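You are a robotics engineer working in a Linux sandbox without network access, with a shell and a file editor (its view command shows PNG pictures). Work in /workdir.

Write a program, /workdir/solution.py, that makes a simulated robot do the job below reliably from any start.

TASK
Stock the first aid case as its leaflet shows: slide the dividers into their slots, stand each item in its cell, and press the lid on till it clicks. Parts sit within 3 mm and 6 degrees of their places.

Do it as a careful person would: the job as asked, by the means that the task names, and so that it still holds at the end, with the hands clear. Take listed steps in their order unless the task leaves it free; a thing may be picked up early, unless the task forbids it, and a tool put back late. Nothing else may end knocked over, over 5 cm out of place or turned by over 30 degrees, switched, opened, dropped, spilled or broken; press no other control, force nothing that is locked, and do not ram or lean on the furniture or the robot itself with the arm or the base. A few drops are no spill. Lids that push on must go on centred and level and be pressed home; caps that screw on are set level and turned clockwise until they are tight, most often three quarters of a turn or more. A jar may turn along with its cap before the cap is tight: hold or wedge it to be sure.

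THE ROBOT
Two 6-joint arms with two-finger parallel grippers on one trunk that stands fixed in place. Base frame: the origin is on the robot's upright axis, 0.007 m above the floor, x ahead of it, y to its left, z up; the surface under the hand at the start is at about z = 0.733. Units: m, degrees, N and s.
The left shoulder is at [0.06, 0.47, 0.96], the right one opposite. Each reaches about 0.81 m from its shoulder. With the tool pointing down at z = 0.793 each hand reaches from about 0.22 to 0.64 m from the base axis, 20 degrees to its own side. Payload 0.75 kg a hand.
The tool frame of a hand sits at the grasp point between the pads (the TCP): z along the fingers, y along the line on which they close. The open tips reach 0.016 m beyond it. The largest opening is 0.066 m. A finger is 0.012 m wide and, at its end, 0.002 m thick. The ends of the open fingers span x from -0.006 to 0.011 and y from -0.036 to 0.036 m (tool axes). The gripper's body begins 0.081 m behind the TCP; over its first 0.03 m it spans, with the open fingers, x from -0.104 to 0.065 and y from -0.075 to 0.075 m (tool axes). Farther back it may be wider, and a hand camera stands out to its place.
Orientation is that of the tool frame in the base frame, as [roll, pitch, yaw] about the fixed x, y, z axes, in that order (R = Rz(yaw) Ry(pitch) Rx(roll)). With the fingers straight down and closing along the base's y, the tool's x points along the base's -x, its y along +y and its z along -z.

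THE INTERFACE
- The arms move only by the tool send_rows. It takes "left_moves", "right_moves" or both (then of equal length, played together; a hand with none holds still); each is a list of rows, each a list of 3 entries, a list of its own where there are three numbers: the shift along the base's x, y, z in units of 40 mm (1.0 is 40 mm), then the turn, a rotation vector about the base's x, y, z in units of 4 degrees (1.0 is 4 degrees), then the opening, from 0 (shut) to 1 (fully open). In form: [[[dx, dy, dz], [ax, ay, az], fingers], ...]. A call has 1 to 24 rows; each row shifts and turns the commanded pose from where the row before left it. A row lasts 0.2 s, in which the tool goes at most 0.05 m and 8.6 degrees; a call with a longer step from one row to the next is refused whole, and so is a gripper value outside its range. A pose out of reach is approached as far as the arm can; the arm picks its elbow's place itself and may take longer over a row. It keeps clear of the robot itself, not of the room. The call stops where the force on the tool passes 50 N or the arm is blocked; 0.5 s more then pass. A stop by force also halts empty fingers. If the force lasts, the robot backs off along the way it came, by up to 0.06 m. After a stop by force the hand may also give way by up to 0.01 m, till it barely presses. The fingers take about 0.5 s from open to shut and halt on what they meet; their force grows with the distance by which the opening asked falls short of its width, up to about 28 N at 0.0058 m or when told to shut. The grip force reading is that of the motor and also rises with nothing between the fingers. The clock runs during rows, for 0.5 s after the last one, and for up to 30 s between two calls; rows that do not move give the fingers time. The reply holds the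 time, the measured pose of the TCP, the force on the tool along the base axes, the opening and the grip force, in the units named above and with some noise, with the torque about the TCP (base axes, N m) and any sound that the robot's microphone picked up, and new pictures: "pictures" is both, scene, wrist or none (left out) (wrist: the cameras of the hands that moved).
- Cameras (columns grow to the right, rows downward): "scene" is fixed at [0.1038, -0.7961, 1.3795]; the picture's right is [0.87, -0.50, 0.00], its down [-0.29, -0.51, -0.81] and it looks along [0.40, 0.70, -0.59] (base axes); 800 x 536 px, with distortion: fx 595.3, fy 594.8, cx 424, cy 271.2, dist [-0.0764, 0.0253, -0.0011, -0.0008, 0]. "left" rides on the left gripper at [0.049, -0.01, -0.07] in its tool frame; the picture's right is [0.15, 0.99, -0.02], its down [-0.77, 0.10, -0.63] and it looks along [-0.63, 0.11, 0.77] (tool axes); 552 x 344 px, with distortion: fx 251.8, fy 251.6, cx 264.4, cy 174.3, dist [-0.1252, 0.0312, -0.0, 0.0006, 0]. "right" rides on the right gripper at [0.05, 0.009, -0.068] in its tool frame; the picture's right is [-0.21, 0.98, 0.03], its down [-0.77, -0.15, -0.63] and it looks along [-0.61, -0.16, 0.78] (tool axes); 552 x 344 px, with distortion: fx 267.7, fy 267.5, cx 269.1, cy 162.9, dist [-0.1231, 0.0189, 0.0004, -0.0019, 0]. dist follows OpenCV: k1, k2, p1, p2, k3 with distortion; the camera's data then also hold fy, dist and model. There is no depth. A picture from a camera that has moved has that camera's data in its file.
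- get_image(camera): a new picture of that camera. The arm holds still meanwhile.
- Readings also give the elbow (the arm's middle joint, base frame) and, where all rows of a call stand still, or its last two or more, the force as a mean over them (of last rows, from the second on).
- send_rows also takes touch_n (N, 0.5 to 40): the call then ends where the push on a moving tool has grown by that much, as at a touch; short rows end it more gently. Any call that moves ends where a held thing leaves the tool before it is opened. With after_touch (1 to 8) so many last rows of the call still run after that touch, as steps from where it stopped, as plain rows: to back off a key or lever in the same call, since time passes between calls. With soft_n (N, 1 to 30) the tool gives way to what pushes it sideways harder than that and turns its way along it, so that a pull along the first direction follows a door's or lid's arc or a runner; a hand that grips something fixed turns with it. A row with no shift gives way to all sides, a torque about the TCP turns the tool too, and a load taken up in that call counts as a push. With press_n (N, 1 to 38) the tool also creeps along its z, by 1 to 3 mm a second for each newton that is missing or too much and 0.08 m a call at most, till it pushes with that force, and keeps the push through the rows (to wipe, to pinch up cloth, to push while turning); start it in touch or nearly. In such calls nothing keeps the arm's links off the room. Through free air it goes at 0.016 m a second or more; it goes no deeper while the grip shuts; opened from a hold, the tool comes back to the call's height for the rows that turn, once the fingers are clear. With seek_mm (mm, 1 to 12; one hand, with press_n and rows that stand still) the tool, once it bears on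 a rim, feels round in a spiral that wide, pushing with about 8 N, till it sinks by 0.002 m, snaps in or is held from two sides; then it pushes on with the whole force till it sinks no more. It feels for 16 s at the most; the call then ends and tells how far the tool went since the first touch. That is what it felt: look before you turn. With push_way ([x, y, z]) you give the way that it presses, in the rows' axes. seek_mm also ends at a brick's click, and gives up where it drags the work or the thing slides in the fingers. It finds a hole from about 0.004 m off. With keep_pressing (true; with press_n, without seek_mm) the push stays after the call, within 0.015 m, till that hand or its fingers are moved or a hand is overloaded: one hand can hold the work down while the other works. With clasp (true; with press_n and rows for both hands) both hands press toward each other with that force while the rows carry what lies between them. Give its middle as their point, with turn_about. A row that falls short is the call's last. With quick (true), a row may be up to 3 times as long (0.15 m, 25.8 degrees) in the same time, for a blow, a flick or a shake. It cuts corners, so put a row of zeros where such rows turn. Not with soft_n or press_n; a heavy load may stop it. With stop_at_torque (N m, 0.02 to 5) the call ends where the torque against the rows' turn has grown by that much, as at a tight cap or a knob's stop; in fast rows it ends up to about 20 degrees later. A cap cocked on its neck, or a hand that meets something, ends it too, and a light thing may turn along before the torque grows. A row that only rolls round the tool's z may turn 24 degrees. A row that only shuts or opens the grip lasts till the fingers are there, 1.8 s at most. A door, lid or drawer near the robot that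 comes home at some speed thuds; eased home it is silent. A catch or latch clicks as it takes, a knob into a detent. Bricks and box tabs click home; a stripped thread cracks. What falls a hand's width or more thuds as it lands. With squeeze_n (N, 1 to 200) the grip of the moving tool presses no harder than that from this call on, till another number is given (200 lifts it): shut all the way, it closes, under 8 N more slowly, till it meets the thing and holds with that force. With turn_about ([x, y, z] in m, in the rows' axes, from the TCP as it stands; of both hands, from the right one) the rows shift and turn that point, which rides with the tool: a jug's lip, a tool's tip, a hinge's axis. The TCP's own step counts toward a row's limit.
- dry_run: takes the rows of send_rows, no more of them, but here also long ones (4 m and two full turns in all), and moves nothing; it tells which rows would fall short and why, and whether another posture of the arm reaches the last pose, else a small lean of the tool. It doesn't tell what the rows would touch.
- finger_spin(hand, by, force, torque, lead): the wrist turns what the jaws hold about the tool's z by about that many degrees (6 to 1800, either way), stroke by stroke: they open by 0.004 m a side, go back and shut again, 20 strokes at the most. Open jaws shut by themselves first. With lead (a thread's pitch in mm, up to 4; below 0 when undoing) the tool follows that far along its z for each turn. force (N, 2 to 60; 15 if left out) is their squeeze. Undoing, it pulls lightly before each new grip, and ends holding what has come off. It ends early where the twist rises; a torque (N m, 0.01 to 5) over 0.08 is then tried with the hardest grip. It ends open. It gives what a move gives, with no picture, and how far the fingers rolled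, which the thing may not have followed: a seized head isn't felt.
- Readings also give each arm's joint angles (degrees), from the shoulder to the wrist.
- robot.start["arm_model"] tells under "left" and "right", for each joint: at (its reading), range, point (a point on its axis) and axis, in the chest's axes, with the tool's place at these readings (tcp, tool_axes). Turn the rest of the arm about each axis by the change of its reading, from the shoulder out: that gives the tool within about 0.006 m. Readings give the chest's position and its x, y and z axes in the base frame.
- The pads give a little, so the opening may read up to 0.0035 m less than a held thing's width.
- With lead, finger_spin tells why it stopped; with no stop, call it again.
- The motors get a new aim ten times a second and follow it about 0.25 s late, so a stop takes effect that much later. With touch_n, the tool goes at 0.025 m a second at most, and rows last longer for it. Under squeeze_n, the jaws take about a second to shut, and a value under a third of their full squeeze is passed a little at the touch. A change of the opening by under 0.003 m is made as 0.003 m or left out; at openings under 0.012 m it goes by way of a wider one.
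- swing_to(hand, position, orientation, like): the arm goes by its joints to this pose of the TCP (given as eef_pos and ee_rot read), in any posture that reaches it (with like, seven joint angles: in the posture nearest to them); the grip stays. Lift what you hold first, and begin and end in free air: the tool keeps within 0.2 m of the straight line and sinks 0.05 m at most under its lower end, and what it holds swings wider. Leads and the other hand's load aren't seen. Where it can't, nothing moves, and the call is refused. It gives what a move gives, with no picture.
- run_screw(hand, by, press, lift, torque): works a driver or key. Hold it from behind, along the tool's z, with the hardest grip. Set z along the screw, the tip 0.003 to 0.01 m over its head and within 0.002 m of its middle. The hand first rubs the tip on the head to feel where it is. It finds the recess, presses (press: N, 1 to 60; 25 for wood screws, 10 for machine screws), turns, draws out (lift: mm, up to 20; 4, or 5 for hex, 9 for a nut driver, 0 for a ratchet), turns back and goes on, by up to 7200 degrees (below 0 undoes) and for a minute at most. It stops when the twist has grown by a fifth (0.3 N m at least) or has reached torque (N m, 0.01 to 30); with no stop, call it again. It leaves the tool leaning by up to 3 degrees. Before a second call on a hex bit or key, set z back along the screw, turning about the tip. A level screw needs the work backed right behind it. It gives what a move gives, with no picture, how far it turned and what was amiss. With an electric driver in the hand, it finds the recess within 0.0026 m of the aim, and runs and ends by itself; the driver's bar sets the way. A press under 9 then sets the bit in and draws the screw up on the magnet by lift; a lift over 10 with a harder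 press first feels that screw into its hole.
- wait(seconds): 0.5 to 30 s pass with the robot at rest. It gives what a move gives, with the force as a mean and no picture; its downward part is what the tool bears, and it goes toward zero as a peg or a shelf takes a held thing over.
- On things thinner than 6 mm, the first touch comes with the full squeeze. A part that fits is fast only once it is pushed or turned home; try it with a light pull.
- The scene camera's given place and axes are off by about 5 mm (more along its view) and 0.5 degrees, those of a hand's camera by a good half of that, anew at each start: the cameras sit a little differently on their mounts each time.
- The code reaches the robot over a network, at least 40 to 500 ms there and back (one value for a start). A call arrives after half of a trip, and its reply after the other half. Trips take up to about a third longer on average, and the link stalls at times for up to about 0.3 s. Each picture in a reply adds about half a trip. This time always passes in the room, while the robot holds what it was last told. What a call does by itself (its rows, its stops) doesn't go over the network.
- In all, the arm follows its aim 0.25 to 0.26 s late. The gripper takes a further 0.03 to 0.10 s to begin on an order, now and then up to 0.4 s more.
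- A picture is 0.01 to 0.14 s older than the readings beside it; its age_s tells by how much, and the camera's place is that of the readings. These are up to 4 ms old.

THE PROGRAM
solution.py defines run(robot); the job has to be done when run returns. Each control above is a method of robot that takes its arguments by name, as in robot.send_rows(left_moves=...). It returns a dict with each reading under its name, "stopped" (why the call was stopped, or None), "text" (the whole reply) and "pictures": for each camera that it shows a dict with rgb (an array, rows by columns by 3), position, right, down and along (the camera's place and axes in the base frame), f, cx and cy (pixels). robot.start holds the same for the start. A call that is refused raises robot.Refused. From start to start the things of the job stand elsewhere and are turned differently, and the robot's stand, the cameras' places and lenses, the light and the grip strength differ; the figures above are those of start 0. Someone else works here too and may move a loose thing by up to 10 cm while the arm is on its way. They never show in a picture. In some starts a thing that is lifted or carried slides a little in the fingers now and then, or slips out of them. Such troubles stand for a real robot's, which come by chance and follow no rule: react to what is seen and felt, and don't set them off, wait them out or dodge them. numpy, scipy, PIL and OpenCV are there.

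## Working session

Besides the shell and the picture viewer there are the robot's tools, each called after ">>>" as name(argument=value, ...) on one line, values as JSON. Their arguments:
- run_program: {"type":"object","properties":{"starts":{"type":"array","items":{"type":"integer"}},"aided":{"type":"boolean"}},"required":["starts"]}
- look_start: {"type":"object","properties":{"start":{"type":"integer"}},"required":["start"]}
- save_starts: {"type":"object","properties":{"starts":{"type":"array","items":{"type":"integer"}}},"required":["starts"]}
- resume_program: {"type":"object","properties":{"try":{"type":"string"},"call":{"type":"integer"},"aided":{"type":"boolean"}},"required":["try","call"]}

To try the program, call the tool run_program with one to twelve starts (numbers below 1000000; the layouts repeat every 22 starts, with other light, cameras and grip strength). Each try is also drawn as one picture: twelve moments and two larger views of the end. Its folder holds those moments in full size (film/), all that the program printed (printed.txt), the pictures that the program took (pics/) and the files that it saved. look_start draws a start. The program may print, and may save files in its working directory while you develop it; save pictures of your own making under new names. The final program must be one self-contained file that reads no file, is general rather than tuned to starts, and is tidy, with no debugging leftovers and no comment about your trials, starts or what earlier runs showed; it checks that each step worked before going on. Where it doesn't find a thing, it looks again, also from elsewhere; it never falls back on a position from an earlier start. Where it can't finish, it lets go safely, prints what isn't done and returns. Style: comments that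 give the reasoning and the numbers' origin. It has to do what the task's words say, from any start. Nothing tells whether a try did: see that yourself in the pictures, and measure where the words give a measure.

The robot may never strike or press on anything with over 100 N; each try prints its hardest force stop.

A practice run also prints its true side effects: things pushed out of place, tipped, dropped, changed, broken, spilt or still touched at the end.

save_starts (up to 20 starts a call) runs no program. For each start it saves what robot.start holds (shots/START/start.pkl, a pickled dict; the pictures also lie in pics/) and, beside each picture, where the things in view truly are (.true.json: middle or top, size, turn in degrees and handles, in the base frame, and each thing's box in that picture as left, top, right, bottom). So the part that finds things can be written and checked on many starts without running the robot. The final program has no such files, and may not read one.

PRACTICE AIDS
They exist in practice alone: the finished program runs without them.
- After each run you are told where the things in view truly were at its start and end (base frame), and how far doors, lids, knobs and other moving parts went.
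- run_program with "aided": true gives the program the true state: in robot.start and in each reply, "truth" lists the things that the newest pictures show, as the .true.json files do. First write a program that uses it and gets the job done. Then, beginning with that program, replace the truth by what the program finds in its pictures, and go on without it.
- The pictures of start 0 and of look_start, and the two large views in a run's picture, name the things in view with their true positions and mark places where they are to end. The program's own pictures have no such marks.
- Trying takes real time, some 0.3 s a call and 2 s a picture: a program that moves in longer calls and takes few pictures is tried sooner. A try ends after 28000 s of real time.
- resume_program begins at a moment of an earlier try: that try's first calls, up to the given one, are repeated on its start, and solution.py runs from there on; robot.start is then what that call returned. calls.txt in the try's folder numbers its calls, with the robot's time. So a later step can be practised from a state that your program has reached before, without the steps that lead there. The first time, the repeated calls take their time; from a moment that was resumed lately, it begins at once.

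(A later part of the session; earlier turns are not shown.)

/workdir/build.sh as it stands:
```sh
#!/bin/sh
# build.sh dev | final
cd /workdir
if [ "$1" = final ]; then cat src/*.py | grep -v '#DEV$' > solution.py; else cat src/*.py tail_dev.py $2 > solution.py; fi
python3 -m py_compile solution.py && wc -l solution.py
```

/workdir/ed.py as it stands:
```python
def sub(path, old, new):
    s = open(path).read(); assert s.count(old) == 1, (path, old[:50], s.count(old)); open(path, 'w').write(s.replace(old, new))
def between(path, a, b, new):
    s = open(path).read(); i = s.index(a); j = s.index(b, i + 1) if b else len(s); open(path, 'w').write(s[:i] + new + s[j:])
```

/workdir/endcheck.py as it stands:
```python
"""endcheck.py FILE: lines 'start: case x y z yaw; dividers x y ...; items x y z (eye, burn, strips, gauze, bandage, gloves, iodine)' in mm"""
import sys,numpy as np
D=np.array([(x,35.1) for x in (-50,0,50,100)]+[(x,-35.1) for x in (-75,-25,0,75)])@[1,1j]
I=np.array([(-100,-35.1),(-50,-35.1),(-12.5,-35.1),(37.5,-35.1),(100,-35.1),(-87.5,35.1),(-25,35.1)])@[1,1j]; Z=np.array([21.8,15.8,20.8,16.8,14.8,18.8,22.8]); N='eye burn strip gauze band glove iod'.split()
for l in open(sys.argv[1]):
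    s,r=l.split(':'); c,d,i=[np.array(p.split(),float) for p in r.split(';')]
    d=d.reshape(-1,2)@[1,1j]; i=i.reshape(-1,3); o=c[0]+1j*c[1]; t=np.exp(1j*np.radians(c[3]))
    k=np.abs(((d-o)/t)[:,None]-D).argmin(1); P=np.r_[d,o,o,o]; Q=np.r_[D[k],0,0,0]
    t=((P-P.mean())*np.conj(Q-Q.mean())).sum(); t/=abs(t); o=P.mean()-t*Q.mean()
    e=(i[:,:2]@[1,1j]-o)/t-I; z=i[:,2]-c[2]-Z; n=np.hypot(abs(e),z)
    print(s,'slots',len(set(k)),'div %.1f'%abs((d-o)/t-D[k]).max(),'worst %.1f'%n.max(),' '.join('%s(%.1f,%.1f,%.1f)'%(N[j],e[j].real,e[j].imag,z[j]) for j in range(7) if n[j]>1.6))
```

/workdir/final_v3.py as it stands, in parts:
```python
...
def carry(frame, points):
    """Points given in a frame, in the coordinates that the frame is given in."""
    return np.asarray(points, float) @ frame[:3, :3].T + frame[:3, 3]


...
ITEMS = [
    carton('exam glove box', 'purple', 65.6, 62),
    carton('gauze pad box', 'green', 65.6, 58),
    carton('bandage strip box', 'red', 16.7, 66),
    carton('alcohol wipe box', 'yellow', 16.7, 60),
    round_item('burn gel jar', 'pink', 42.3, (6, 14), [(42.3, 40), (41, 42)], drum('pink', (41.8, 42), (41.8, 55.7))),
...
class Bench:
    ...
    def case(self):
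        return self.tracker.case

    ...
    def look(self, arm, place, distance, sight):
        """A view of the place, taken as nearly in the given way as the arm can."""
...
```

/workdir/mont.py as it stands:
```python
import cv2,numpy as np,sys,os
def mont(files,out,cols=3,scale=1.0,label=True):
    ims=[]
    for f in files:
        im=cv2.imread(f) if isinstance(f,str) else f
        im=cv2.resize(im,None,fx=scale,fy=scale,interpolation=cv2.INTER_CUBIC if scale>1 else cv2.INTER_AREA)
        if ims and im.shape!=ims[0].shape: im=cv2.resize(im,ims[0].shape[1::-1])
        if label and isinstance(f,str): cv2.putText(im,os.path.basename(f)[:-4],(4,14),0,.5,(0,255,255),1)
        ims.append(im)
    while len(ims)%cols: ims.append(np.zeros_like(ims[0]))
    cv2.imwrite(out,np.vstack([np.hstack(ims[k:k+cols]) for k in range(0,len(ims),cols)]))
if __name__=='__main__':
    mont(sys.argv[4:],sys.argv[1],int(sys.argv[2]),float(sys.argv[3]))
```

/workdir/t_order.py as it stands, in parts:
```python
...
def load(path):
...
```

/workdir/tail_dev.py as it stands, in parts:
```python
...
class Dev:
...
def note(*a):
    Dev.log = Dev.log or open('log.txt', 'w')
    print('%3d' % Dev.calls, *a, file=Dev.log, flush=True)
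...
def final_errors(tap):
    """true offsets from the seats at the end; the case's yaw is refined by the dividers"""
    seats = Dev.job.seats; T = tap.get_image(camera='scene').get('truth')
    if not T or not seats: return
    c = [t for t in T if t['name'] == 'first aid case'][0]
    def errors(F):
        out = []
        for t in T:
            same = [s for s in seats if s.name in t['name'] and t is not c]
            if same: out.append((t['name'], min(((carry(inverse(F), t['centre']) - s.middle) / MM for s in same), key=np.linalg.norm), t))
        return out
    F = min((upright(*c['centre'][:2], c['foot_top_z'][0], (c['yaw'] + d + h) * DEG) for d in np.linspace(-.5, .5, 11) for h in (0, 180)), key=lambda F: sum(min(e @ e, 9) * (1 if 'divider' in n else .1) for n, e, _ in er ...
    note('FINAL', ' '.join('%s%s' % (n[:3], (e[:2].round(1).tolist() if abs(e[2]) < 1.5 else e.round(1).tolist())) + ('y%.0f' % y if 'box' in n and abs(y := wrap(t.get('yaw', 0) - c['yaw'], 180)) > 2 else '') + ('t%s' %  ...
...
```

View /tmp/c213.png

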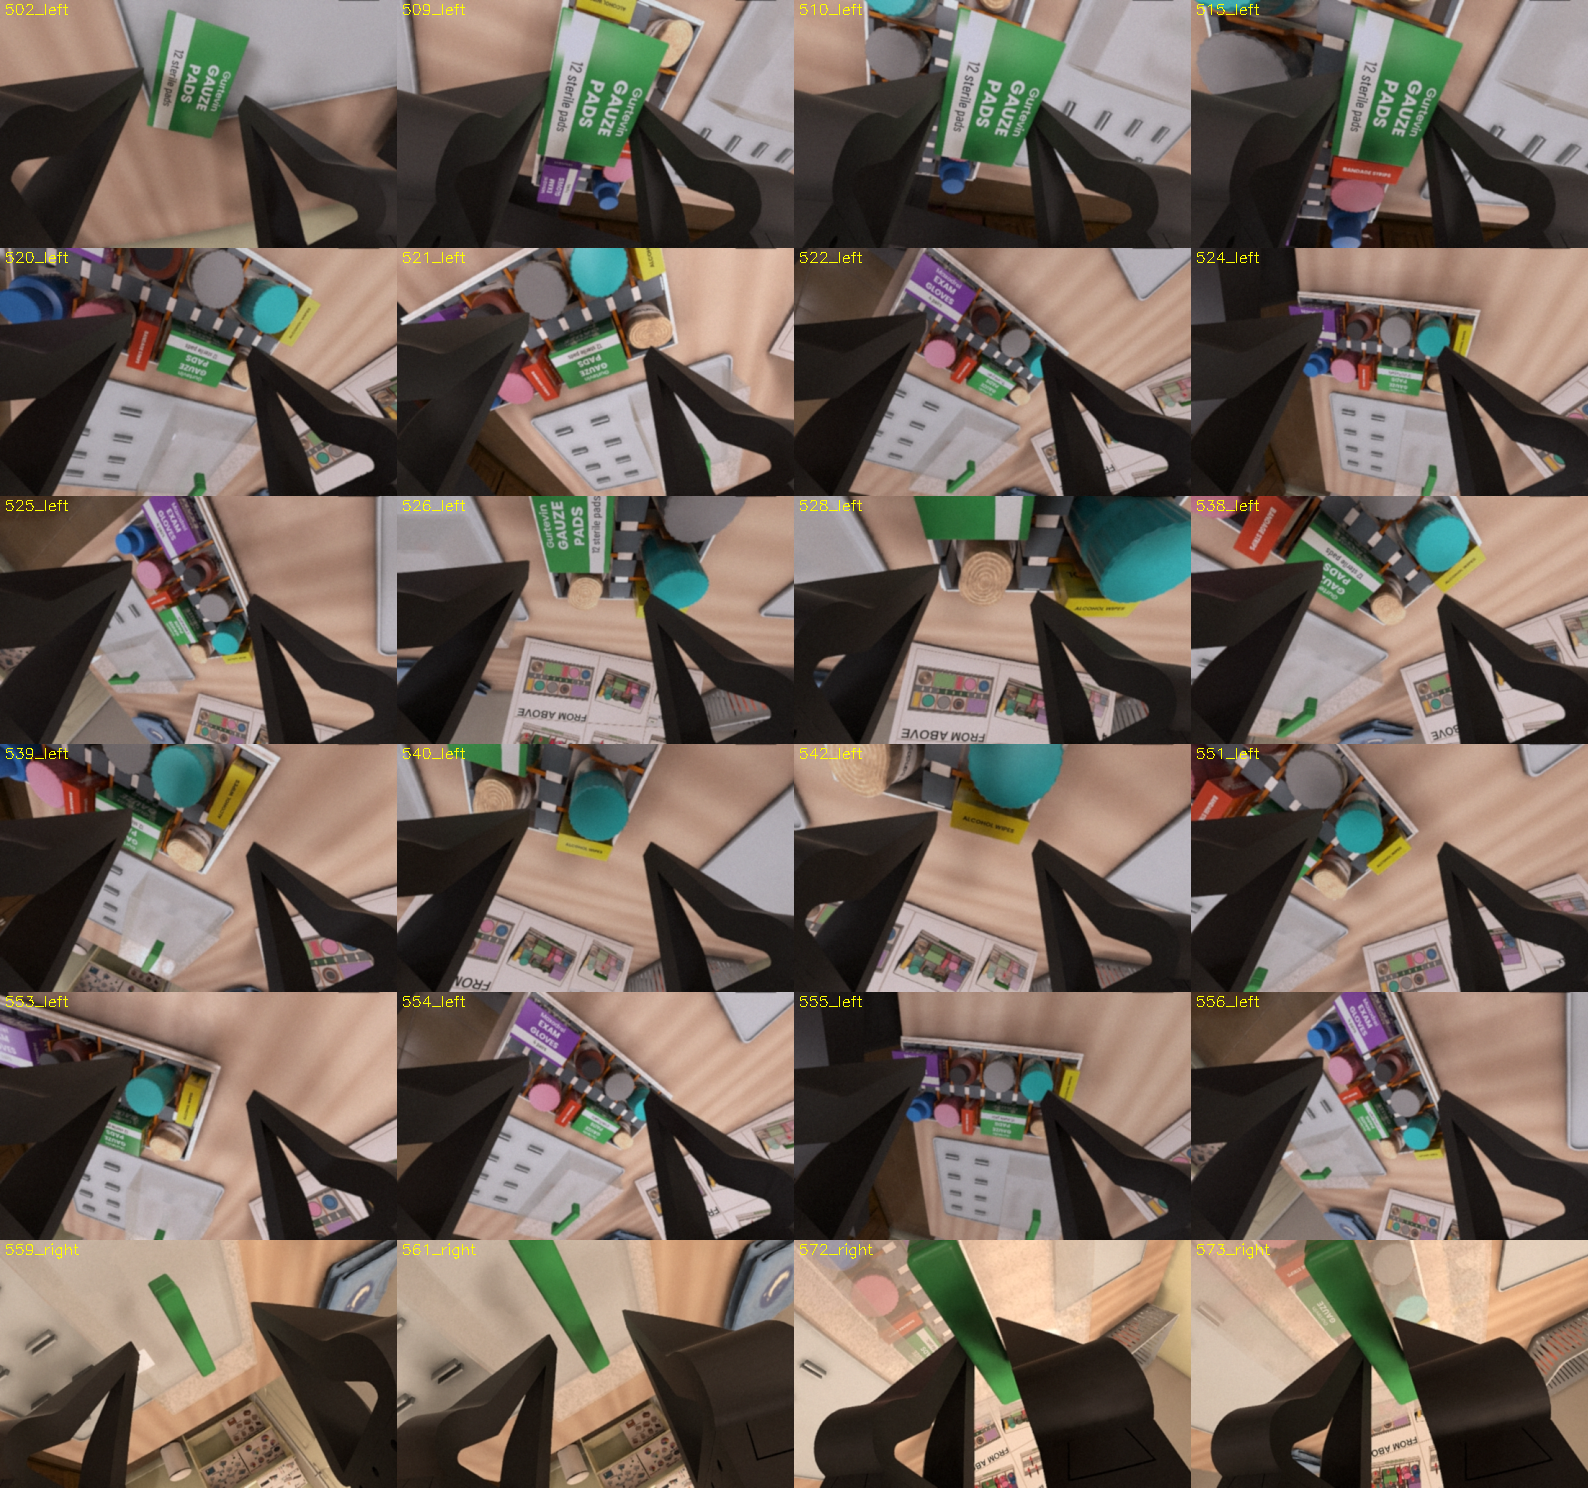

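```bash
cd /workdir && python3 mont.py /tmp/c217.png 2 1.4 runs/059_start217/pics/{509,510}_left.png && python3 - <<'E'
from ed import sub
sub('tail_dev.py', """    if not T or not seats: return
""", """    if not T or not seats: return
    job = Dev.job
    if not job.empty_seats:
        for x, sight in ((0.16, (15, 0, 0)), (0.2, (25, 30, 0))):
            if len({t['name'] for t in T if 'divider' not in t['name']} & {i.name for i in ITEMS}) == 10: break
            job.look(job.right, carry(job.case.frame, [x, 0.05, 0.06]), 0.18, sight)
            T = T + [t for t in Dev.truth if t['name'] not in {u['name'] for u in T}]
        note('LISTED', [t['name'] for t in T[16:]])
""")
E
./build.sh dev; cat sm.py
```

```text
2297 solution.py
"""sm.py RUN [-v]: anomalies in tries' logs"""
import sys, re, glob, math, numpy as np
verbose = '-v' in sys.argv
for pat in (a for a in sys.argv[1:] if a != '-v'):
  for f in sorted(glob.glob(f'/workdir/runs/{pat}*/log.txt'), key=lambda f: int(f.split('start')[1].split('/')[0])):
    print('==', f.split('/')[-2]); what = prev = ''
    for l in open(f):
        w = l.split(); t = re.sub(r'\s+', ' ', l.strip()).replace('[ ', '[')
        if len(w) < 2: continue
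        k = w[1]; odd = False
        if k == 'take':
            m = re.match(r'(\d+) take (.*) (left|right) .* cost (\S+) .*axis \[(.*)\]', t)
            what = '%s %s c%s L%.0f' % (m[2][:9], m[3][0], m[4], math.degrees(math.acos(min(1, -float(m[5].split()[2]) / 100))))
        elif k == 'fit' and w[2] in ('before', 'held'): odd = float(w[-3][1:]) < .5; t = ' '.join(w[:3] + w[-3:])
        elif k == 'in' and w[2] == 'hand':
            v = np.abs(np.array(t[t.index('[') + 1:t.index(']')].split(), float)); odd = v[:3].max() > 4 or v[3:].max() > 5; t = t[:t.index(']')]
        elif k == 'shift': v = np.abs(np.array(t[t.index('[') + 1:t.index(']')].split(), float)); odd = v[:2].max() > 7
        elif k == 'corner': odd = float(w[2]) < 3
        elif k == 'half': odd = float(w[2]) < 9
        elif k == 'SEAT':
            v = np.abs(np.array(t[t.index('[') + 1:t.index(']')].split(), float)); odd = np.linalg.norm(v[:3]) > 2.3 and w[2] != prev; prev = w[2] if odd else prev
        elif k == 'surprise': odd = float(w[2]) > 6; t = ' '.join(w[:3])
        else: odd = k.isupper() and k != 'CHECKPOINT' or k == 'missing' and w[2] != '[]' or 'Error' in l
        if k == 'TEXT' and w[2] in ('taken', 'heard:') and w[-1] != 'thud' or k == 'fit' and w[2] == 'held' and 'elastic' in what and float(w[-3][1:]) > .38: odd = False
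        if k == 'FINAL': what = ''
        if odd: print('  %s | %s' % (t[:150], what))
```

View /tmp/c217.png

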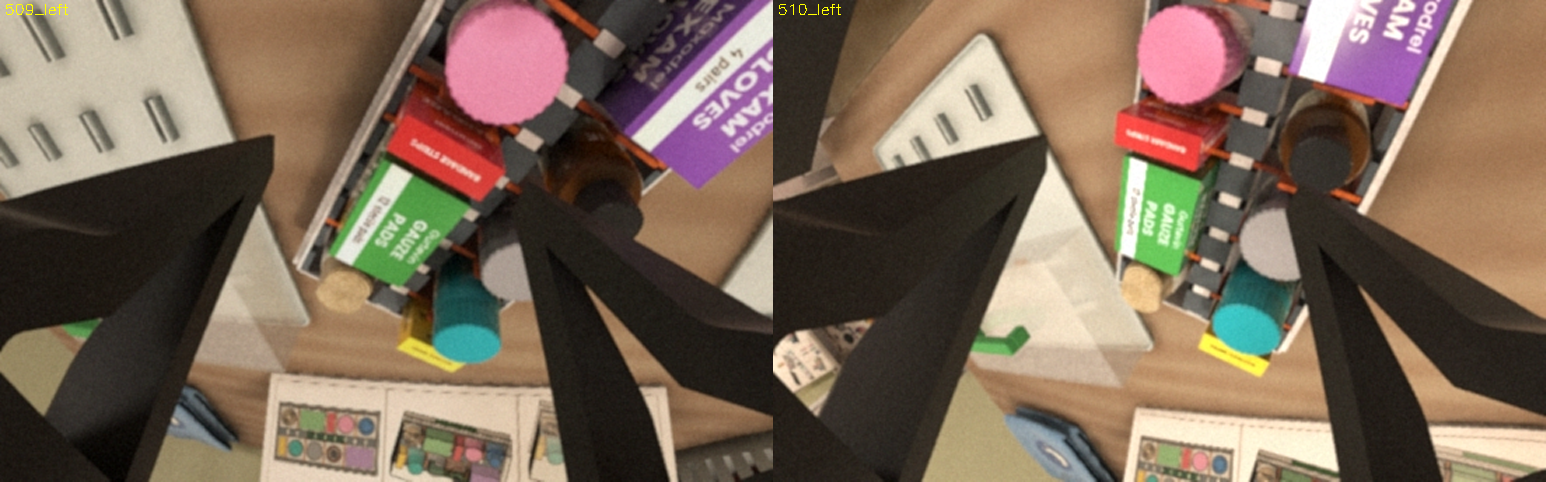

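>>> run_program(starts=[213,305,306,307,308,309,310,311], aided=true)

```text
start 213: the simulator could not run this start; take another

start 305: the simulator could not run this start; take another

start 306: the simulator could not run this start; take another

start 307: the simulator could not run this start; take another

start 308: the simulator could not run this start; take another

start 309: the simulator could not run this start; take another

start 310: the simulator could not run this start; take another

start 311: the simulator could not run this start; take another
```

```bash
cd /workdir && cp solution.py dev_v3.py && cp final_v3.py solution.py; df -h /workdir /tmp | cat; du -sh runs /workdir; free -m; ls -la runs | tail -10; ps aux --sort=-%mem | head -5 | cut -c1-150
```

```text
Filesystem      Size  Used Avail Use% Mounted on
/dev/vda        252G   34G   48G  42% /
/dev/vda        252G   34G   48G  42% /
32G	runs
473M	/workdir
               total        used        free      shared  buff/cache   available
Mem:            3984         415        3206          13         649        3569
Swap:              0           0           0
drwxr-xr-x   4 agent agent  4096 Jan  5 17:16 059_start218
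drwxr-xr-x   4 agent agent  4096 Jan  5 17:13 059_start219
drwxr-xr-x   4 agent agent 12288 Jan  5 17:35 060_start213
drwxr-xr-x   4 agent agent 12288 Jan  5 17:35 060_start305
drwxr-xr-x   4 agent agent 12288 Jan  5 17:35 060_start306
drwxr-xr-x   4 agent agent 12288 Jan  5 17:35 060_start307
drwxr-xr-x   4 agent agent 12288 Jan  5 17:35 060_start308
drwxr-xr-x   4 agent agent 12288 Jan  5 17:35 060_start309
drwxr-xr-x   4 agent agent 12288 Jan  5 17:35 060_start310
drwxr-xr-x   4 agent agent 12288 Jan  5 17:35 060_start311
USER       PID %CPU %MEM    VSZ   RSS TTY      STAT START   TIME COMMAND
root         1  0.4  0.3  67496 15520 ?        S<Ll Jan04   6:26 /process_api --firecracker-init --addr 0.0.0.0:2024 --max-ws-buffer-size 32768 --bloc
agent      448  0.0  0.1   6464  5428 ?        Ss   Jan04   0:01 bash /dev/fd/3
agent    21150  0.0  0.1   7112  4236 ?        R    17:36   0:00 ps aux --sort=-%mem
```

```bash
cd /workdir && for f in runs/060*; do echo "$f: $(ls $f | grep -v 'jpg\|pkl' | tr '\n' ' ') | $(tail -1 $f/log.txt | cut -c1-80) | $(stat -c %y $f/log.txt | cut -c12-19) | $(cat $f/printed.txt 2>/dev/null | tail -2)"; done; ls -ld runs; du -sh runs/05[6-9]* runs/060* | head -30; df -i /workdir | cat
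```

```text
runs/060_start213: log.txt pics printed.txt solution.py  | 334    truth case divider [100.9  35.1  28. ] tilt 0 yaw 0 mine [76.  34.4 41.2] | 17:35:31 | 
runs/060_start305: log.txt pics printed.txt solution.py  | 346       feel [-2.  -0.   0.   0.1  0.3  0.2] | 17:35:31 | 
runs/060_start306: log.txt pics printed.txt solution.py  | 277       feel [ 0.2  0.5 -0.1  0.3 -0.1  0.1] | 17:35:28 | 
runs/060_start307: log.txt pics printed.txt solution.py  | 326    gap 41.4 6.0 | 17:35:29 | 
runs/060_start308: log.txt pics printed.txt solution.py  | 328 SHIFTED | 17:35:29 | 
runs/060_start309: log.txt pics printed.txt solution.py  | 311    gap 43.4 3.3 | 17:35:25 | 
runs/060_start310: log.txt pics printed.txt solution.py  | 358    truth case divider [99.4 34.2 28. ] tilt 0 yaw 0 mine [111.5  34.1  36.8] | 17:35:30 | 
runs/060_start311: log.txt pics printed.txt solution.py  | 303    weight 0.16 | 17:35:29 | 
drwxr-xr-x 174 agent agent 4096 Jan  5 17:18 runs
306M	runs/056_start160
352M	runs/056_start300
376M	runs/056_start301
368M	runs/056_start302
356M	runs/056_start303
345M	runs/056_start304
23M	runs/057_start301
24M	runs/058_start302
51M	runs/059_start210
52M	runs/059_start211
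49M	runs/059_start212
58M	runs/059_start213
58M	runs/059_start214
53M	runs/059_start215
48M	runs/059_start216
51M	runs/059_start217
58M	runs/059_start218
63M	runs/059_start219
151M	runs/060_start213
141M	runs/060_start305
105M	runs/060_start306
131M	runs/060_start307
149M	runs/060_start308
116M	runs/060_start309
153M	runs/060_start310
125M	runs/060_start311
Filesystem       Inodes  IUsed    IFree IUse% Mounted on
/dev/vda       16777216 110496 16666720    1% /
```

```bash
cd /workdir && python3 sm.py 060 | cut -c1-170; ./build.sh dev
```

```text
== 060_start213
  296 fit held s0.48 c0.77 n104 | cotton ba l c0.6 L0
  323 UNSEATED cold spray can | cold spra l c1.1 L10
== 060_start305
  30 CASE NOT SEEN | 
  31 surprise 43.2 | 
== 060_start306
== 060_start307
== 060_start308
  328 in hand [-0.7 0.4 -4.1 0.4 5.1 0.6 | alcohol w l c3.3 L30
  328 SHIFTED | alcohol w l c3.3 L30
== 060_start309
  304 SEAT elastic bandage [-2.3 0.3 -0.8 -0.1 -0.5 3.7] s0.71 c0.93 | elastic b l c3.4 L30
== 060_start310
  261 SEAT elastic bandage [0.3 -2. -2.1 0.1 0.9 0.1] s0.64 c0.95 | elastic b l c2.0 L20
== 060_start311
2297 solution.py
```

>>> run_program(starts=[323,312,313,314,315,316], aided=true)

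```text
start 323: the program ran to its end; ended at 1187 s after 484 calls; force stops 0; side effects: none; picture: runs/061_start323/film.png
truly, at the start (base frame, m): first aid case middle [0.506, 0.132, 0.765], turned -84.0 degrees; case divider middle [0.377, -0.146, 0.773], turned 109.0 degrees; case divider middle [0.386, -0.188, 0.773], turned -56.0 degrees; case divider middle [0.407, -0.26, 0.773], turned 111.0 degrees; case divider middle [0.441, -0.312, 0.773], turned 122.0 degrees; case divider middle [0.436, -0.142, 0.773], turned 111.0 degrees; case divider middle [0.465, -0.206, 0.773], turned 112.0 degrees; case divider middle [0.475, -0.23, 0.773], turned 105.0 degrees; case divider middle [0.501, -0.327, 0.773], turned 93.0 degrees; eye wash bottle middle [0.24, 0.392, 0.785], turned -23.0 degrees; burn gel jar middle [0.32, 0.498, 0.779], turned 2.0 degrees; bandage strip box middle [0.43, 0.314, 0.784], turned 98.0 degrees; gauze pad box middle [0.397, 0.522, 0.78], turned 78.0 degrees; elastic bandage middle [0.265, 0.291, 0.778]; exam glove box middle [0.417, 0.426, 0.782], turned -68.0 degrees; iodine bottle middle [0.327, 0.356, 0.786], turned 68.0 degrees
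truly, at the end (base frame, m): first aid case middle [0.337, 0.054, 0.765], turned -73.0 degrees; case divider middle [0.371, 0.064, 0.775], turned 107.0 degrees; case divider middle [0.283, 0.116, 0.775], turned -73.0 degrees; case divider middle [0.356, 0.112, 0.775], turned -73.0 degrees; case divider middle [0.297, 0.068, 0.775], turned 107.0 degrees; case divider middle [0.386, 0.017, 0.775], turned 107.0 degrees; case divider middle [0.326, -0.028, 0.775], turned 107.0 degrees; case divider middle [0.304, 0.044, 0.775], turned 107.0 degrees; case divider middle [0.4, -0.031, 0.775], turned 107.0 degrees; eye wash bottle middle [0.275, 0.139, 0.787], turned -95.0 degrees; burn gel jar middle [0.29, 0.091, 0.781], turned -59.0 degrees; bandage strip box middle [0.3, 0.057, 0.786], turned 107.0 degrees; gauze pad box middle [0.315, 0.007, 0.782], turned -73.0 degrees; elastic bandage middle [0.333, -0.052, 0.78]; exam glove box middle [0.346, 0.148, 0.784], turned -73.0 degrees; iodine bottle middle [0.364, 0.088, 0.788], turned 69.0 degrees
Trying again, as the exam glove box is not where it was.
Trying again, as the gauze pad box has shifted in its cell.
The case is stocked and its lid has clicked home.
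calls 484 cpu 123

start 312: the program ran to its end; ended at 1386 s after 511 calls; force stops 0; side effects: none; picture: runs/061_start312/film.png
truly, at the start (base frame, m): first aid case middle [0.492, 0.048, 0.764], turned -75.0 degrees; case divider middle [0.397, -0.181, 0.772], turned 87.0 degrees; case divider middle [0.369, -0.236, 0.772], turned -96.0 degrees; case divider middle [0.37, -0.272, 0.772], turned 71.0 degrees; case divider middle [0.363, -0.333, 0.772], turned 96.0 degrees; case divider middle [0.457, -0.173, 0.772], turned 80.0 degrees; case divider middle [0.452, -0.217, 0.772], turned 74.0 degrees; case divider middle [0.426, -0.272, 0.772], turned 68.0 degrees; case divider middle [0.417, -0.386, 0.772], turned 76.0 degrees; eye wash bottle middle [0.466, 0.287, 0.784], turned 102.0 degrees; burn gel jar middle [0.35, 0.239, 0.778], turned 106.0 degrees; bandage strip box middle [0.543, 0.254, 0.783], turned 86.0 degrees; gauze pad box middle [0.54, 0.354, 0.779], turned -75.0 degrees; elastic bandage middle [0.438, 0.432, 0.777]; exam glove box middle [0.519, 0.436, 0.781], turned 155.0 degrees; iodine bottle middle [0.469, 0.366, 0.785], turned 89.0 degrees
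truly, at the end (base frame, m): first aid case middle [0.367, 0.053, 0.764], turned 89.0 degrees; case divider middle [0.331, 0.004, 0.774], turned -91.0 degrees; case divider middle [0.402, 0.128, 0.774], turned 89.0 degrees; case divider middle [0.401, 0.053, 0.774], turned -91.0 degrees; case divider middle [0.401, 0.028, 0.774], turned -91.0 degrees; case divider middle [0.331, 0.053, 0.774], turned -91.0 degrees; case divider middle [0.332, 0.104, 0.774], turned -91.0 degrees; case divider middle [0.333, 0.154, 0.774], turned -91.0 degrees; case divider middle [0.401, -0.023, 0.774], turned -91.0 degrees; eye wash bottle middle [0.401, -0.048, 0.786], turned 40.0 degrees; burn gel jar middle [0.402, 0.002, 0.78], turned 22.0 degrees; bandage strip box middle [0.402, 0.041, 0.785], turned 89.0 degrees; gauze pad box middle [0.403, 0.09, 0.781], turned -91.0 degrees; elastic bandage middle [0.403, 0.151, 0.779]; exam glove box middle [0.33, -0.034, 0.783], turned 89.0 degrees; iodine bottle middle [0.331, 0.028, 0.787], turned 28.0 degrees
Trying again, as the burn gel jar has slipped from the fingers.
Trying again, as the burn gel jar has slipped from the fingers.
Trying again, as the burn gel jar has slipped from the fingers.
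The case is stocked and its lid has clicked home.
calls 511 cpu 131

start 313: the program ran to its end; ended at 1317 s after 514 calls; force stops 0; side effects: none; picture: runs/061_start313/film.png
truly, at the start (base frame, m): first aid case middle [0.589, -0.019, 0.76], turned -103.0 degrees; case divider middle [0.376, -0.16, 0.768], turned 73.0 degrees; case divider middle [0.361, -0.252, 0.768], turned 67.0 degrees; case divider middle [0.327, -0.321, 0.768], turned 62.0 degrees; case divider middle [0.311, -0.34, 0.768], turned 66.0 degrees; case divider middle [0.454, -0.192, 0.768], turned 63.0 degrees; case divider middle [0.408, -0.237, 0.768], turned 87.0 degrees; case divider middle [0.417, -0.303, 0.768], turned 78.0 degrees; case divider middle [0.375, -0.369, 0.768], turned 80.0 degrees; eye wash bottle middle [0.527, 0.411, 0.78], turned 34.0 degrees; burn gel jar middle [0.516, 0.359, 0.774], turned -78.0 degrees; bandage strip box middle [0.57, 0.213, 0.779], turned 81.0 degrees; gauze pad box middle [0.662, 0.381, 0.775], turned 77.0 degrees; elastic bandage middle [0.488, 0.25, 0.773]; exam glove box middle [0.663, 0.299, 0.777], turned -18.0 degrees; iodine bottle middle [0.594, 0.437, 0.781], turned -174.0 degrees
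truly, at the end (base frame, m): first aid case middle [0.427, 0.043, 0.76], turned 72.0 degrees; case divider middle [0.394, 0.053, 0.77], turned -108.0 degrees; case divider middle [0.425, 0.149, 0.77], turned -108.0 degrees; case divider middle [0.483, 0.104, 0.77], turned -108.0 degrees; case divider middle [0.46, 0.032, 0.77], turned -108.0 degrees; case divider middle [0.409, 0.101, 0.77], turned -108.0 degrees; case divider middle [0.438, -0.04, 0.77], turned -108.0 degrees; case divider middle [0.378, 0.005, 0.77], turned -108.0 degrees; case divider middle [0.453, 0.008, 0.77], turned -108.0 degrees; eye wash bottle middle [0.43, -0.064, 0.782], turned 46.0 degrees; burn gel jar middle [0.446, -0.017, 0.776], turned -131.0 degrees; bandage strip box middle [0.457, 0.021, 0.781], turned 72.0 degrees; gauze pad box middle [0.473, 0.067, 0.777], turned 72.0 degrees; elastic bandage middle [0.491, 0.128, 0.775]; exam glove box middle [0.367, -0.029, 0.779], turned -107.0 degrees; iodine bottle middle [0.386, 0.029, 0.783], turned 99.0 degrees
Trying again, as the lid is not where it was.
The case is stocked and its lid has clicked home.
calls 514 cpu 120

start 314: the program ran to its end; ended at 1184 s after 460 calls; force stops 0; side effects: none; picture: runs/061_start314/film.png
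truly, at the start (base frame, m): first aid case middle [0.481, 0.113, 0.76], turned -85.0 degrees; case divider middle [0.287, -0.081, 0.768], turned 71.0 degrees; case divider middle [0.282, -0.163, 0.768], turned 89.0 degrees; case divider middle [0.281, -0.243, 0.768], turned 98.0 degrees; case divider middle [0.28, -0.291, 0.768], turned 89.0 degrees; case divider middle [0.343, -0.122, 0.768], turned 88.0 degrees; case divider middle [0.327, -0.149, 0.768], turned 83.0 degrees; case divider middle [0.354, -0.242, 0.768], turned 91.0 degrees; case divider middle [0.345, -0.279, 0.768], turned 98.0 degrees; eye wash bottle middle [0.311, 0.333, 0.78], turned 130.0 degrees; burn gel jar middle [0.402, 0.531, 0.774], turned 97.0 degrees; bandage strip box middle [0.416, 0.316, 0.779], turned 78.0 degrees; gauze pad box middle [0.478, 0.524, 0.775], turned -95.0 degrees; elastic bandage middle [0.328, 0.416, 0.774]; exam glove box middle [0.478, 0.402, 0.777], turned -177.0 degrees; iodine bottle middle [0.337, 0.528, 0.781], turned -128.0 degrees
truly, at the end (base frame, m): first aid case middle [0.368, 0.05, 0.76], turned -14.0 degrees; case divider middle [0.328, 0.096, 0.77], turned -14.0 degrees; case divider middle [0.335, 0.023, 0.77], turned 166.0 degrees; case divider middle [0.474, 0.06, 0.77], turned -14.0 degrees; case divider middle [0.425, 0.072, 0.77], turned -14.0 degrees; case divider middle [0.359, 0.016, 0.77], turned 166.0 degrees; case divider middle [0.432, -0.002, 0.77], turned 167.0 degrees; case divider middle [0.377, 0.084, 0.77], turned 166.0 degrees; case divider middle [0.287, 0.034, 0.77], turned 166.0 degrees; eye wash bottle middle [0.263, 0.04, 0.782], turned 117.0 degrees; burn gel jar middle [0.311, 0.027, 0.776], turned 49.0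 degrees; bandage strip box middle [0.347, 0.019, 0.781], turned 166.0 degrees; gauze pad box middle [0.396, 0.005, 0.777], turned 166.0 degrees; elastic bandage middle [0.457, -0.008, 0.775]; exam glove box middle [0.291, 0.106, 0.779], turned 166.0 degrees; iodine bottle middle [0.354, 0.089, 0.783], turned -158.0 degrees
The case is stocked and its lid has clicked home.
calls 460 cpu 108

start 315: the program ran to its end; ended at 1110 s after 469 calls; force stops 0; side effects: none; picture: runs/061_start315/film.png
truly, at the start (base frame, m): first aid case middle [0.486, 0.11, 0.757], turned -78.0 degrees; case divider middle [0.34, -0.137, 0.765], turned 98.0 degrees; case divider middle [0.349, -0.2, 0.765], turned 98.0 degrees; case divider middle [0.366, -0.248, 0.765], turned 110.0 degrees; case divider middle [0.363, -0.35, 0.765], turned 80.0 degrees; case divider middle [0.412, -0.116, 0.765], turned 92.0 degrees; case divider middle [0.419, -0.173, 0.765], turned -90.0 degrees; case divider middle [0.422, -0.263, 0.765], turned 95.0 degrees; case divider middle [0.442, -0.302, 0.765], turned -87.0 degrees; eye wash bottle middle [0.294, 0.307, 0.777], turned 8.0 degrees; burn gel jar middle [0.276, 0.503, 0.771], turned 50.0 degrees; bandage strip box middle [0.48, 0.311, 0.776], turned 105.0 degrees; gauze pad box middle [0.461, 0.381, 0.772], turned -157.0 degrees; elastic bandage middle [0.303, 0.398, 0.77]; exam glove box middle [0.45, 0.499, 0.774], turned 61.0 degrees; iodine bottle middle [0.357, 0.515, 0.778], turned -106.0 degrees
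truly, at the end (base frame, m): first aid case middle [0.388, 0.037, 0.757], turned 11.0 degrees; case divider middle [0.332, 0.061, 0.767], turned -169.0 degrees; case divider middle [0.48, 0.09, 0.767], turned -169.0 degrees; case divider middle [0.394, 0.003, 0.767], turned -169.0 degrees; case divider middle [0.468, 0.017, 0.767], turned -169.0 degrees; case divider middle [0.381, 0.07, 0.767], turned -169.0 degrees; case divider middle [0.43, 0.081, 0.767], turned 11.0 degrees; case divider middle [0.321, -0.011, 0.767], turned -169.0 degrees; case divider middle [0.37, -0.002, 0.767], turned 11.0 degrees; eye wash bottle middle [0.296, -0.018, 0.779], turned 17.0 degrees; burn gel jar middle [0.345, -0.007, 0.773], turned -120.0 degrees; bandage strip box middle [0.381, -0.001, 0.778], turned -169.0 degrees; gauze pad box middle [0.431, 0.01, 0.774], turned 11.0 degrees; elastic bandage middle [0.492, 0.021, 0.772]; exam glove box middle [0.295, 0.054, 0.776], turned 11.0 degrees; iodine bottle middle [0.357, 0.067, 0.78], turned -124.0 degrees
Trying again, as the cotton ball jar is not where it was.
The case is stocked and its lid has clicked home.
calls 469 cpu 99

start 316: the program ran to its end; ended at 1307 s after 529 calls; force stops 0; side effects: none; picture: runs/061_start316/film.png
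truly, at the start (base frame, m): first aid case middle [0.535, -0.004, 0.76], turned -99.0 degrees; case divider middle [0.342, -0.148, 0.767], turned 73.0 degrees; case divider middle [0.31, -0.232, 0.767], turned 87.0 degrees; case divider middle [0.297, -0.268, 0.767], turned 71.0 degrees; case divider middle [0.279, -0.34, 0.767], turned 73.0 degrees; case divider middle [0.401, -0.178, 0.767], turned 73.0 degrees; case divider middle [0.377, -0.211, 0.767], turned 91.0 degrees; case divider middle [0.376, -0.291, 0.767], turned 78.0 degrees; case divider middle [0.345, -0.37, 0.767], turned 71.0 degrees; eye wash bottle middle [0.495, 0.322, 0.779], turned -68.0 degrees; burn gel jar middle [0.572, 0.334, 0.773], turned -15.0 degrees; bandage strip box middle [0.522, 0.228, 0.778], turned 82.0 degrees; gauze pad box middle [0.638, 0.297, 0.774], turned 174.0 degrees; elastic bandage middle [0.505, 0.412, 0.773]; exam glove box middle [0.649, 0.386, 0.776], turned 89.0 degrees; iodine bottle middle [0.556, 0.275, 0.78], turned -50.0 degrees
truly, at the end (base frame, m): first aid case middle [0.396, 0.054, 0.76], turned 65.0 degrees; case divider middle [0.342, 0.024, 0.769], turned -115.0 degrees; case divider middle [0.428, 0.039, 0.769], turned -115.0 degrees; case divider middle [0.46, 0.107, 0.769], turned -115.0 degrees; case divider middle [0.417, 0.016, 0.769], turned -115.0 degrees; case divider middle [0.365, 0.069, 0.769], turned -115.0 degrees; case divider middle [0.386, 0.114, 0.769], turned -115.0 degrees; case divider middle [0.395, -0.029, 0.769], turned -115.0 degrees; case divider middle [0.408, 0.159, 0.769], turned 65.0 degrees; eye wash bottle middle [0.386, -0.052, 0.781], turned -110.0 degrees; burn gel jar middle [0.406, -0.007, 0.775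], turned -102.0 degrees; bandage strip box middle [0.422, 0.028, 0.78], turned 65.0 degrees; gauze pad box middle [0.444, 0.072, 0.776], turned 65.0 degrees; elastic bandage middle [0.47, 0.13, 0.774]; exam glove box middle [0.326, -0.01, 0.778], turned 65.0 degrees; iodine bottle middle [0.354, 0.045, 0.782], turned 167.0 degrees
Trying again, as the exam glove box has slipped from the fingers.
The case is stocked and its lid has clicked home.
calls 529 cpu 114
```

```bash
cd /workdir && cp final_v3.py solution.py; python3 sm.py 061 | cut -c1-170
```

```text
== 061_start312
  288 in hand [-0.9 -0.1 -7.4 -0.1 1.8 0.1 | exam glov l c0.8 L10
  395 STOPPED stopped in row 6 (left hand): the held thing left the tool; the commanded pose is now the measured one | burn gel  l c0.8 L5
  395 SHORT [-38.6 24. 106.3 -1.7 43.3 25.6] | burn gel  l c0.8 L5
  397 MISHAP the burn gel jar has slipped from the fingers | burn gel  l c0.8 L5
  399 SEARCH ['burn gel jar'] [348. 234. 882.6] | burn gel  l c0.8 L5
  410 STOPPED stopped in row 8 (left hand): the held thing left the tool; the commanded pose is now the measured one | burn gel  l c0.9 L10
  410 TEXT heard: thud | burn gel  l c0.9 L10
  410 SHORT [-47.6 25.1 86.8 -7.2 61.2 56.2] | burn gel  l c0.9 L10
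  412 MISHAP the burn gel jar has slipped from the fingers | burn gel  l c0.9 L10
  412 SEARCH ['burn gel jar'] [330.9 138.7 926.6] | burn gel  l c0.9 L10
  423 STOPPED stopped in row 5 (left hand): the held thing left the tool; the commanded pose is now the measured one | burn gel  l c0.9 L10
  423 SHORT [-31.9 25. 87.5 -8. 70.9 -58.2] | burn gel  l c0.9 L10
  425 MISHAP the burn gel jar has slipped from the fingers | burn gel  l c0.9 L10
  425 SEARCH ['burn gel jar'] [375.8 239.4 924. ] | burn gel  l c0.9 L10
  511 LISTED [] | lid r c1.8 L25
  511 FINAL | 
== 061_start313
  478 fit before s0.31 c0.94 n157 | lid r c2.6 L35
  478 MISHAP the lid is not where it was | lid r c2.6 L35
  478 SEARCH ['lid'] [539.1 -350.8 889.3] | lid r c2.6 L35
  514 LISTED [] | lid r c2.6 L35
  514 FINAL bur[-1.3,-1.3] | 
== 061_start314
  460 LISTED [] | lid r c2.8 L18
  460 FINAL gau[0.6,-1.7] iod[1.9,-0.7] | 
== 061_start315
  297 fit before s0.14 c0.79 n143 | cotton ba l c0.6 L0
  297 MISHAP the cotton ball jar is not where it was | cotton ba l c0.6 L0
  297 SEARCH ['cotton ball jar'] [376.1 348.2 854.6] | cotton ba l c0.6 L0
  469 LISTED [] | lid r c3.0 L30
  469 FINAL | 
== 061_start316
  282 STOPPED stopped in row 6 (left hand): the held thing left the tool; the commanded pose is now the measured one | exam glov l c1.5 L9
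  282 SHORT [-5.7 61.7 38.3 -7.4 71.8 85. ] | exam glov l c1.5 L9
  285 MISHAP the exam glove box has slipped from the fingers | exam glov l c1.5 L9
  285 SEARCH ['exam glove box'] [646. 383.3 850.1] | exam glov l c1.5 L9
  392 UNSEATED alcohol wipe box | alcohol w l c1.6 L20
  461 UNSEATED bandage strip box | bandage s l c0.9 L5
  529 LISTED [] | lid r c2.2 L30
  529 FINAL | 
== 061_start323
  264 fit before s0.32 c0.40 n134 | exam glov l c0.5 L0
  264 MISHAP the exam glove box is not where it was | exam glov l c0.5 L0
  264 SEARCH ['exam glove box'] [393.8 447.8 861.1] | exam glov l c0.5 L0
  439 SEAT gauze pad box [-2. 0.2 1.2 -0.8 0.2 -0. ] s0.88 c0.73 | gauze pad l c0.5 L0
  440 UNSEATED gauze pad box | gauze pad l c0.5 L0
  440 MISHAP the gauze pad box has shifted in its cell | gauze pad l c0.5 L0
  466 in hand [0.9 -17. 3.9 -12.6 -1.9 -0.7 | lid r c3.6 L25
  484 LISTED [] | lid r c3.6 L25
  484 FINAL | 
```

```bash
cd /workdir && python3 - <<'E'
import pickle,collections
s,R=pickle.load(open('runs/061_start315/replies.pkl','rb'))
for n,k,r in R[-4:]: print(n,list(r['pictures']),[t['name'][:8] for t in r.get('truth') or []])
for i,(n,k,r) in enumerate(R):
    T=r.get('truth') or []
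    x=[t['name'] for t in T if any(w in t['name'] for w in ('cotton','spray','wipe','lid'))]
    if x and r['pictures'] and i>380: print(i,len(T),x)
E
```

```text
get_image ['scene'] ['first ai', 'case div', 'case div', 'case div', 'case div', 'case div', 'case div', 'case div', 'case div', 'eye wash', 'burn gel', 'bandage ', 'gauze pa', 'elastic ', 'exam glo', 'iodine b']
send_rows [] ['first ai', 'case div', 'case div', 'case div', 'case div', 'case div', 'case div', 'case div', 'case div', 'eye wash', 'burn gel', 'bandage ', 'gauze pa', 'elastic ', 'exam glo', 'iodine b']
send_rows ['right'] ['first ai', 'case div', 'case div', 'case div', 'case div', 'case div', 'case div', 'case div', 'case div', 'eye wash', 'burn gel', 'bandage ', 'gauze pa', 'elastic ', 'exam glo', 'iodine b']
send_rows ['right'] ['first ai', 'case div', 'case div', 'case div', 'case div', 'case div', 'case div', 'case div', 'case div', 'eye wash', 'burn gel', 'bandage ', 'gauze pa', 'elastic ', 'exam glo', 'iodine b']
```

```bash
cd /workdir && python3 - <<'E'
import pickle,collections,glob
s,R=pickle.load(open('runs/061_start315/replies.pkl','rb'))
print(collections.Counter((len(r.get('truth') or []),(r.get('truth') or [{}])[-1].get('name')) for n,k,r in R))
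E
grep -l "truth cotton\|truth cold\|truth alco" runs/0[45]*/log.txt | tr '\n' ' '; grep -h "FINAL.*\(cot\|col\|alc\)" runs/0[456]*/log.txt;  grep -h "truth cotton\|truth cold\|truth alco" runs/0[456]*/log.txt | tail -8; ls runs/061_start315/pics | tail -4
```

```text
Counter({(16, 'iodine bottle'): 464, (16, 'cotton ball jar'): 5})
runs/045_start90/log.txt runs/048_start168/log.txt runs/048_start170/log.txt runs/049_start178/log.txt runs/053_start190/log.txt runs/053_start192/log.txt runs/054_start176/log.txt runs/056_start300/log.txt 351 FINAL bur[-386.0,182.7,-1.8] gau[-458.5,256.2,-2.0]y-37 ela[1.5,1.0] exa[-225.5,171.9,-2.0] iod[-338.1,90.3,-1.9] cot[-365.9,10.3,-1.8] col[-382.4,90.7,-2.1]
313 FINAL eye[312.3,248.2,-1.9] bur[252.4,381.5,-1.8] ban[149.5,171.4,-2.0]y35 iod[183.8,248.8,-1.9] cot[142.5,145.9,-1.8]
326    truth cold spray can [ 75.5  34.6 123. ] tilt 0 yaw -72 mine [ 74.9  34.3 122. ] tilt 0.1 yaw -14.7
330    truth cold spray can [75.1 36.8 58. ] tilt 0 yaw -72 mine [75.  36.2 56.9] tilt 0.5 yaw -15.2
345    truth cold spray can [76.1 36.6 42. ] tilt 0 yaw -72 mine [112.1  36.5 117.7] tilt 0.3 yaw -0.1
296    truth cotton ball jar [ 25.3  37.5 115. ] tilt 1 yaw 73 mine [ 25.2  36.3 114.9] tilt 1.0 yaw -15.0
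300    truth cotton ball jar [24.5 36.9 50. ] tilt 2 yaw 73 mine [25.  36.1 49.4] tilt 0.2 yaw -14.9
336    truth cotton ball jar [ 25.8  37.2 115. ] tilt 1 yaw -27 mine [ 24.5  36.8 114.9] tilt 0.2 yaw -15.1
340    truth cotton ball jar [26.  36.2 49. ] tilt 1 yaw -26 mine [25.4 35.6 47.3] tilt 0.3 yaw -15.1
345    truth cotton ball jar [25.1 36.  34. ] tilt 0 yaw -26 mine [24.9 36.1 33.6] tilt 1.6 yaw -15.4
521_right.json
521_right.png
522_right.json
522_right.png
```

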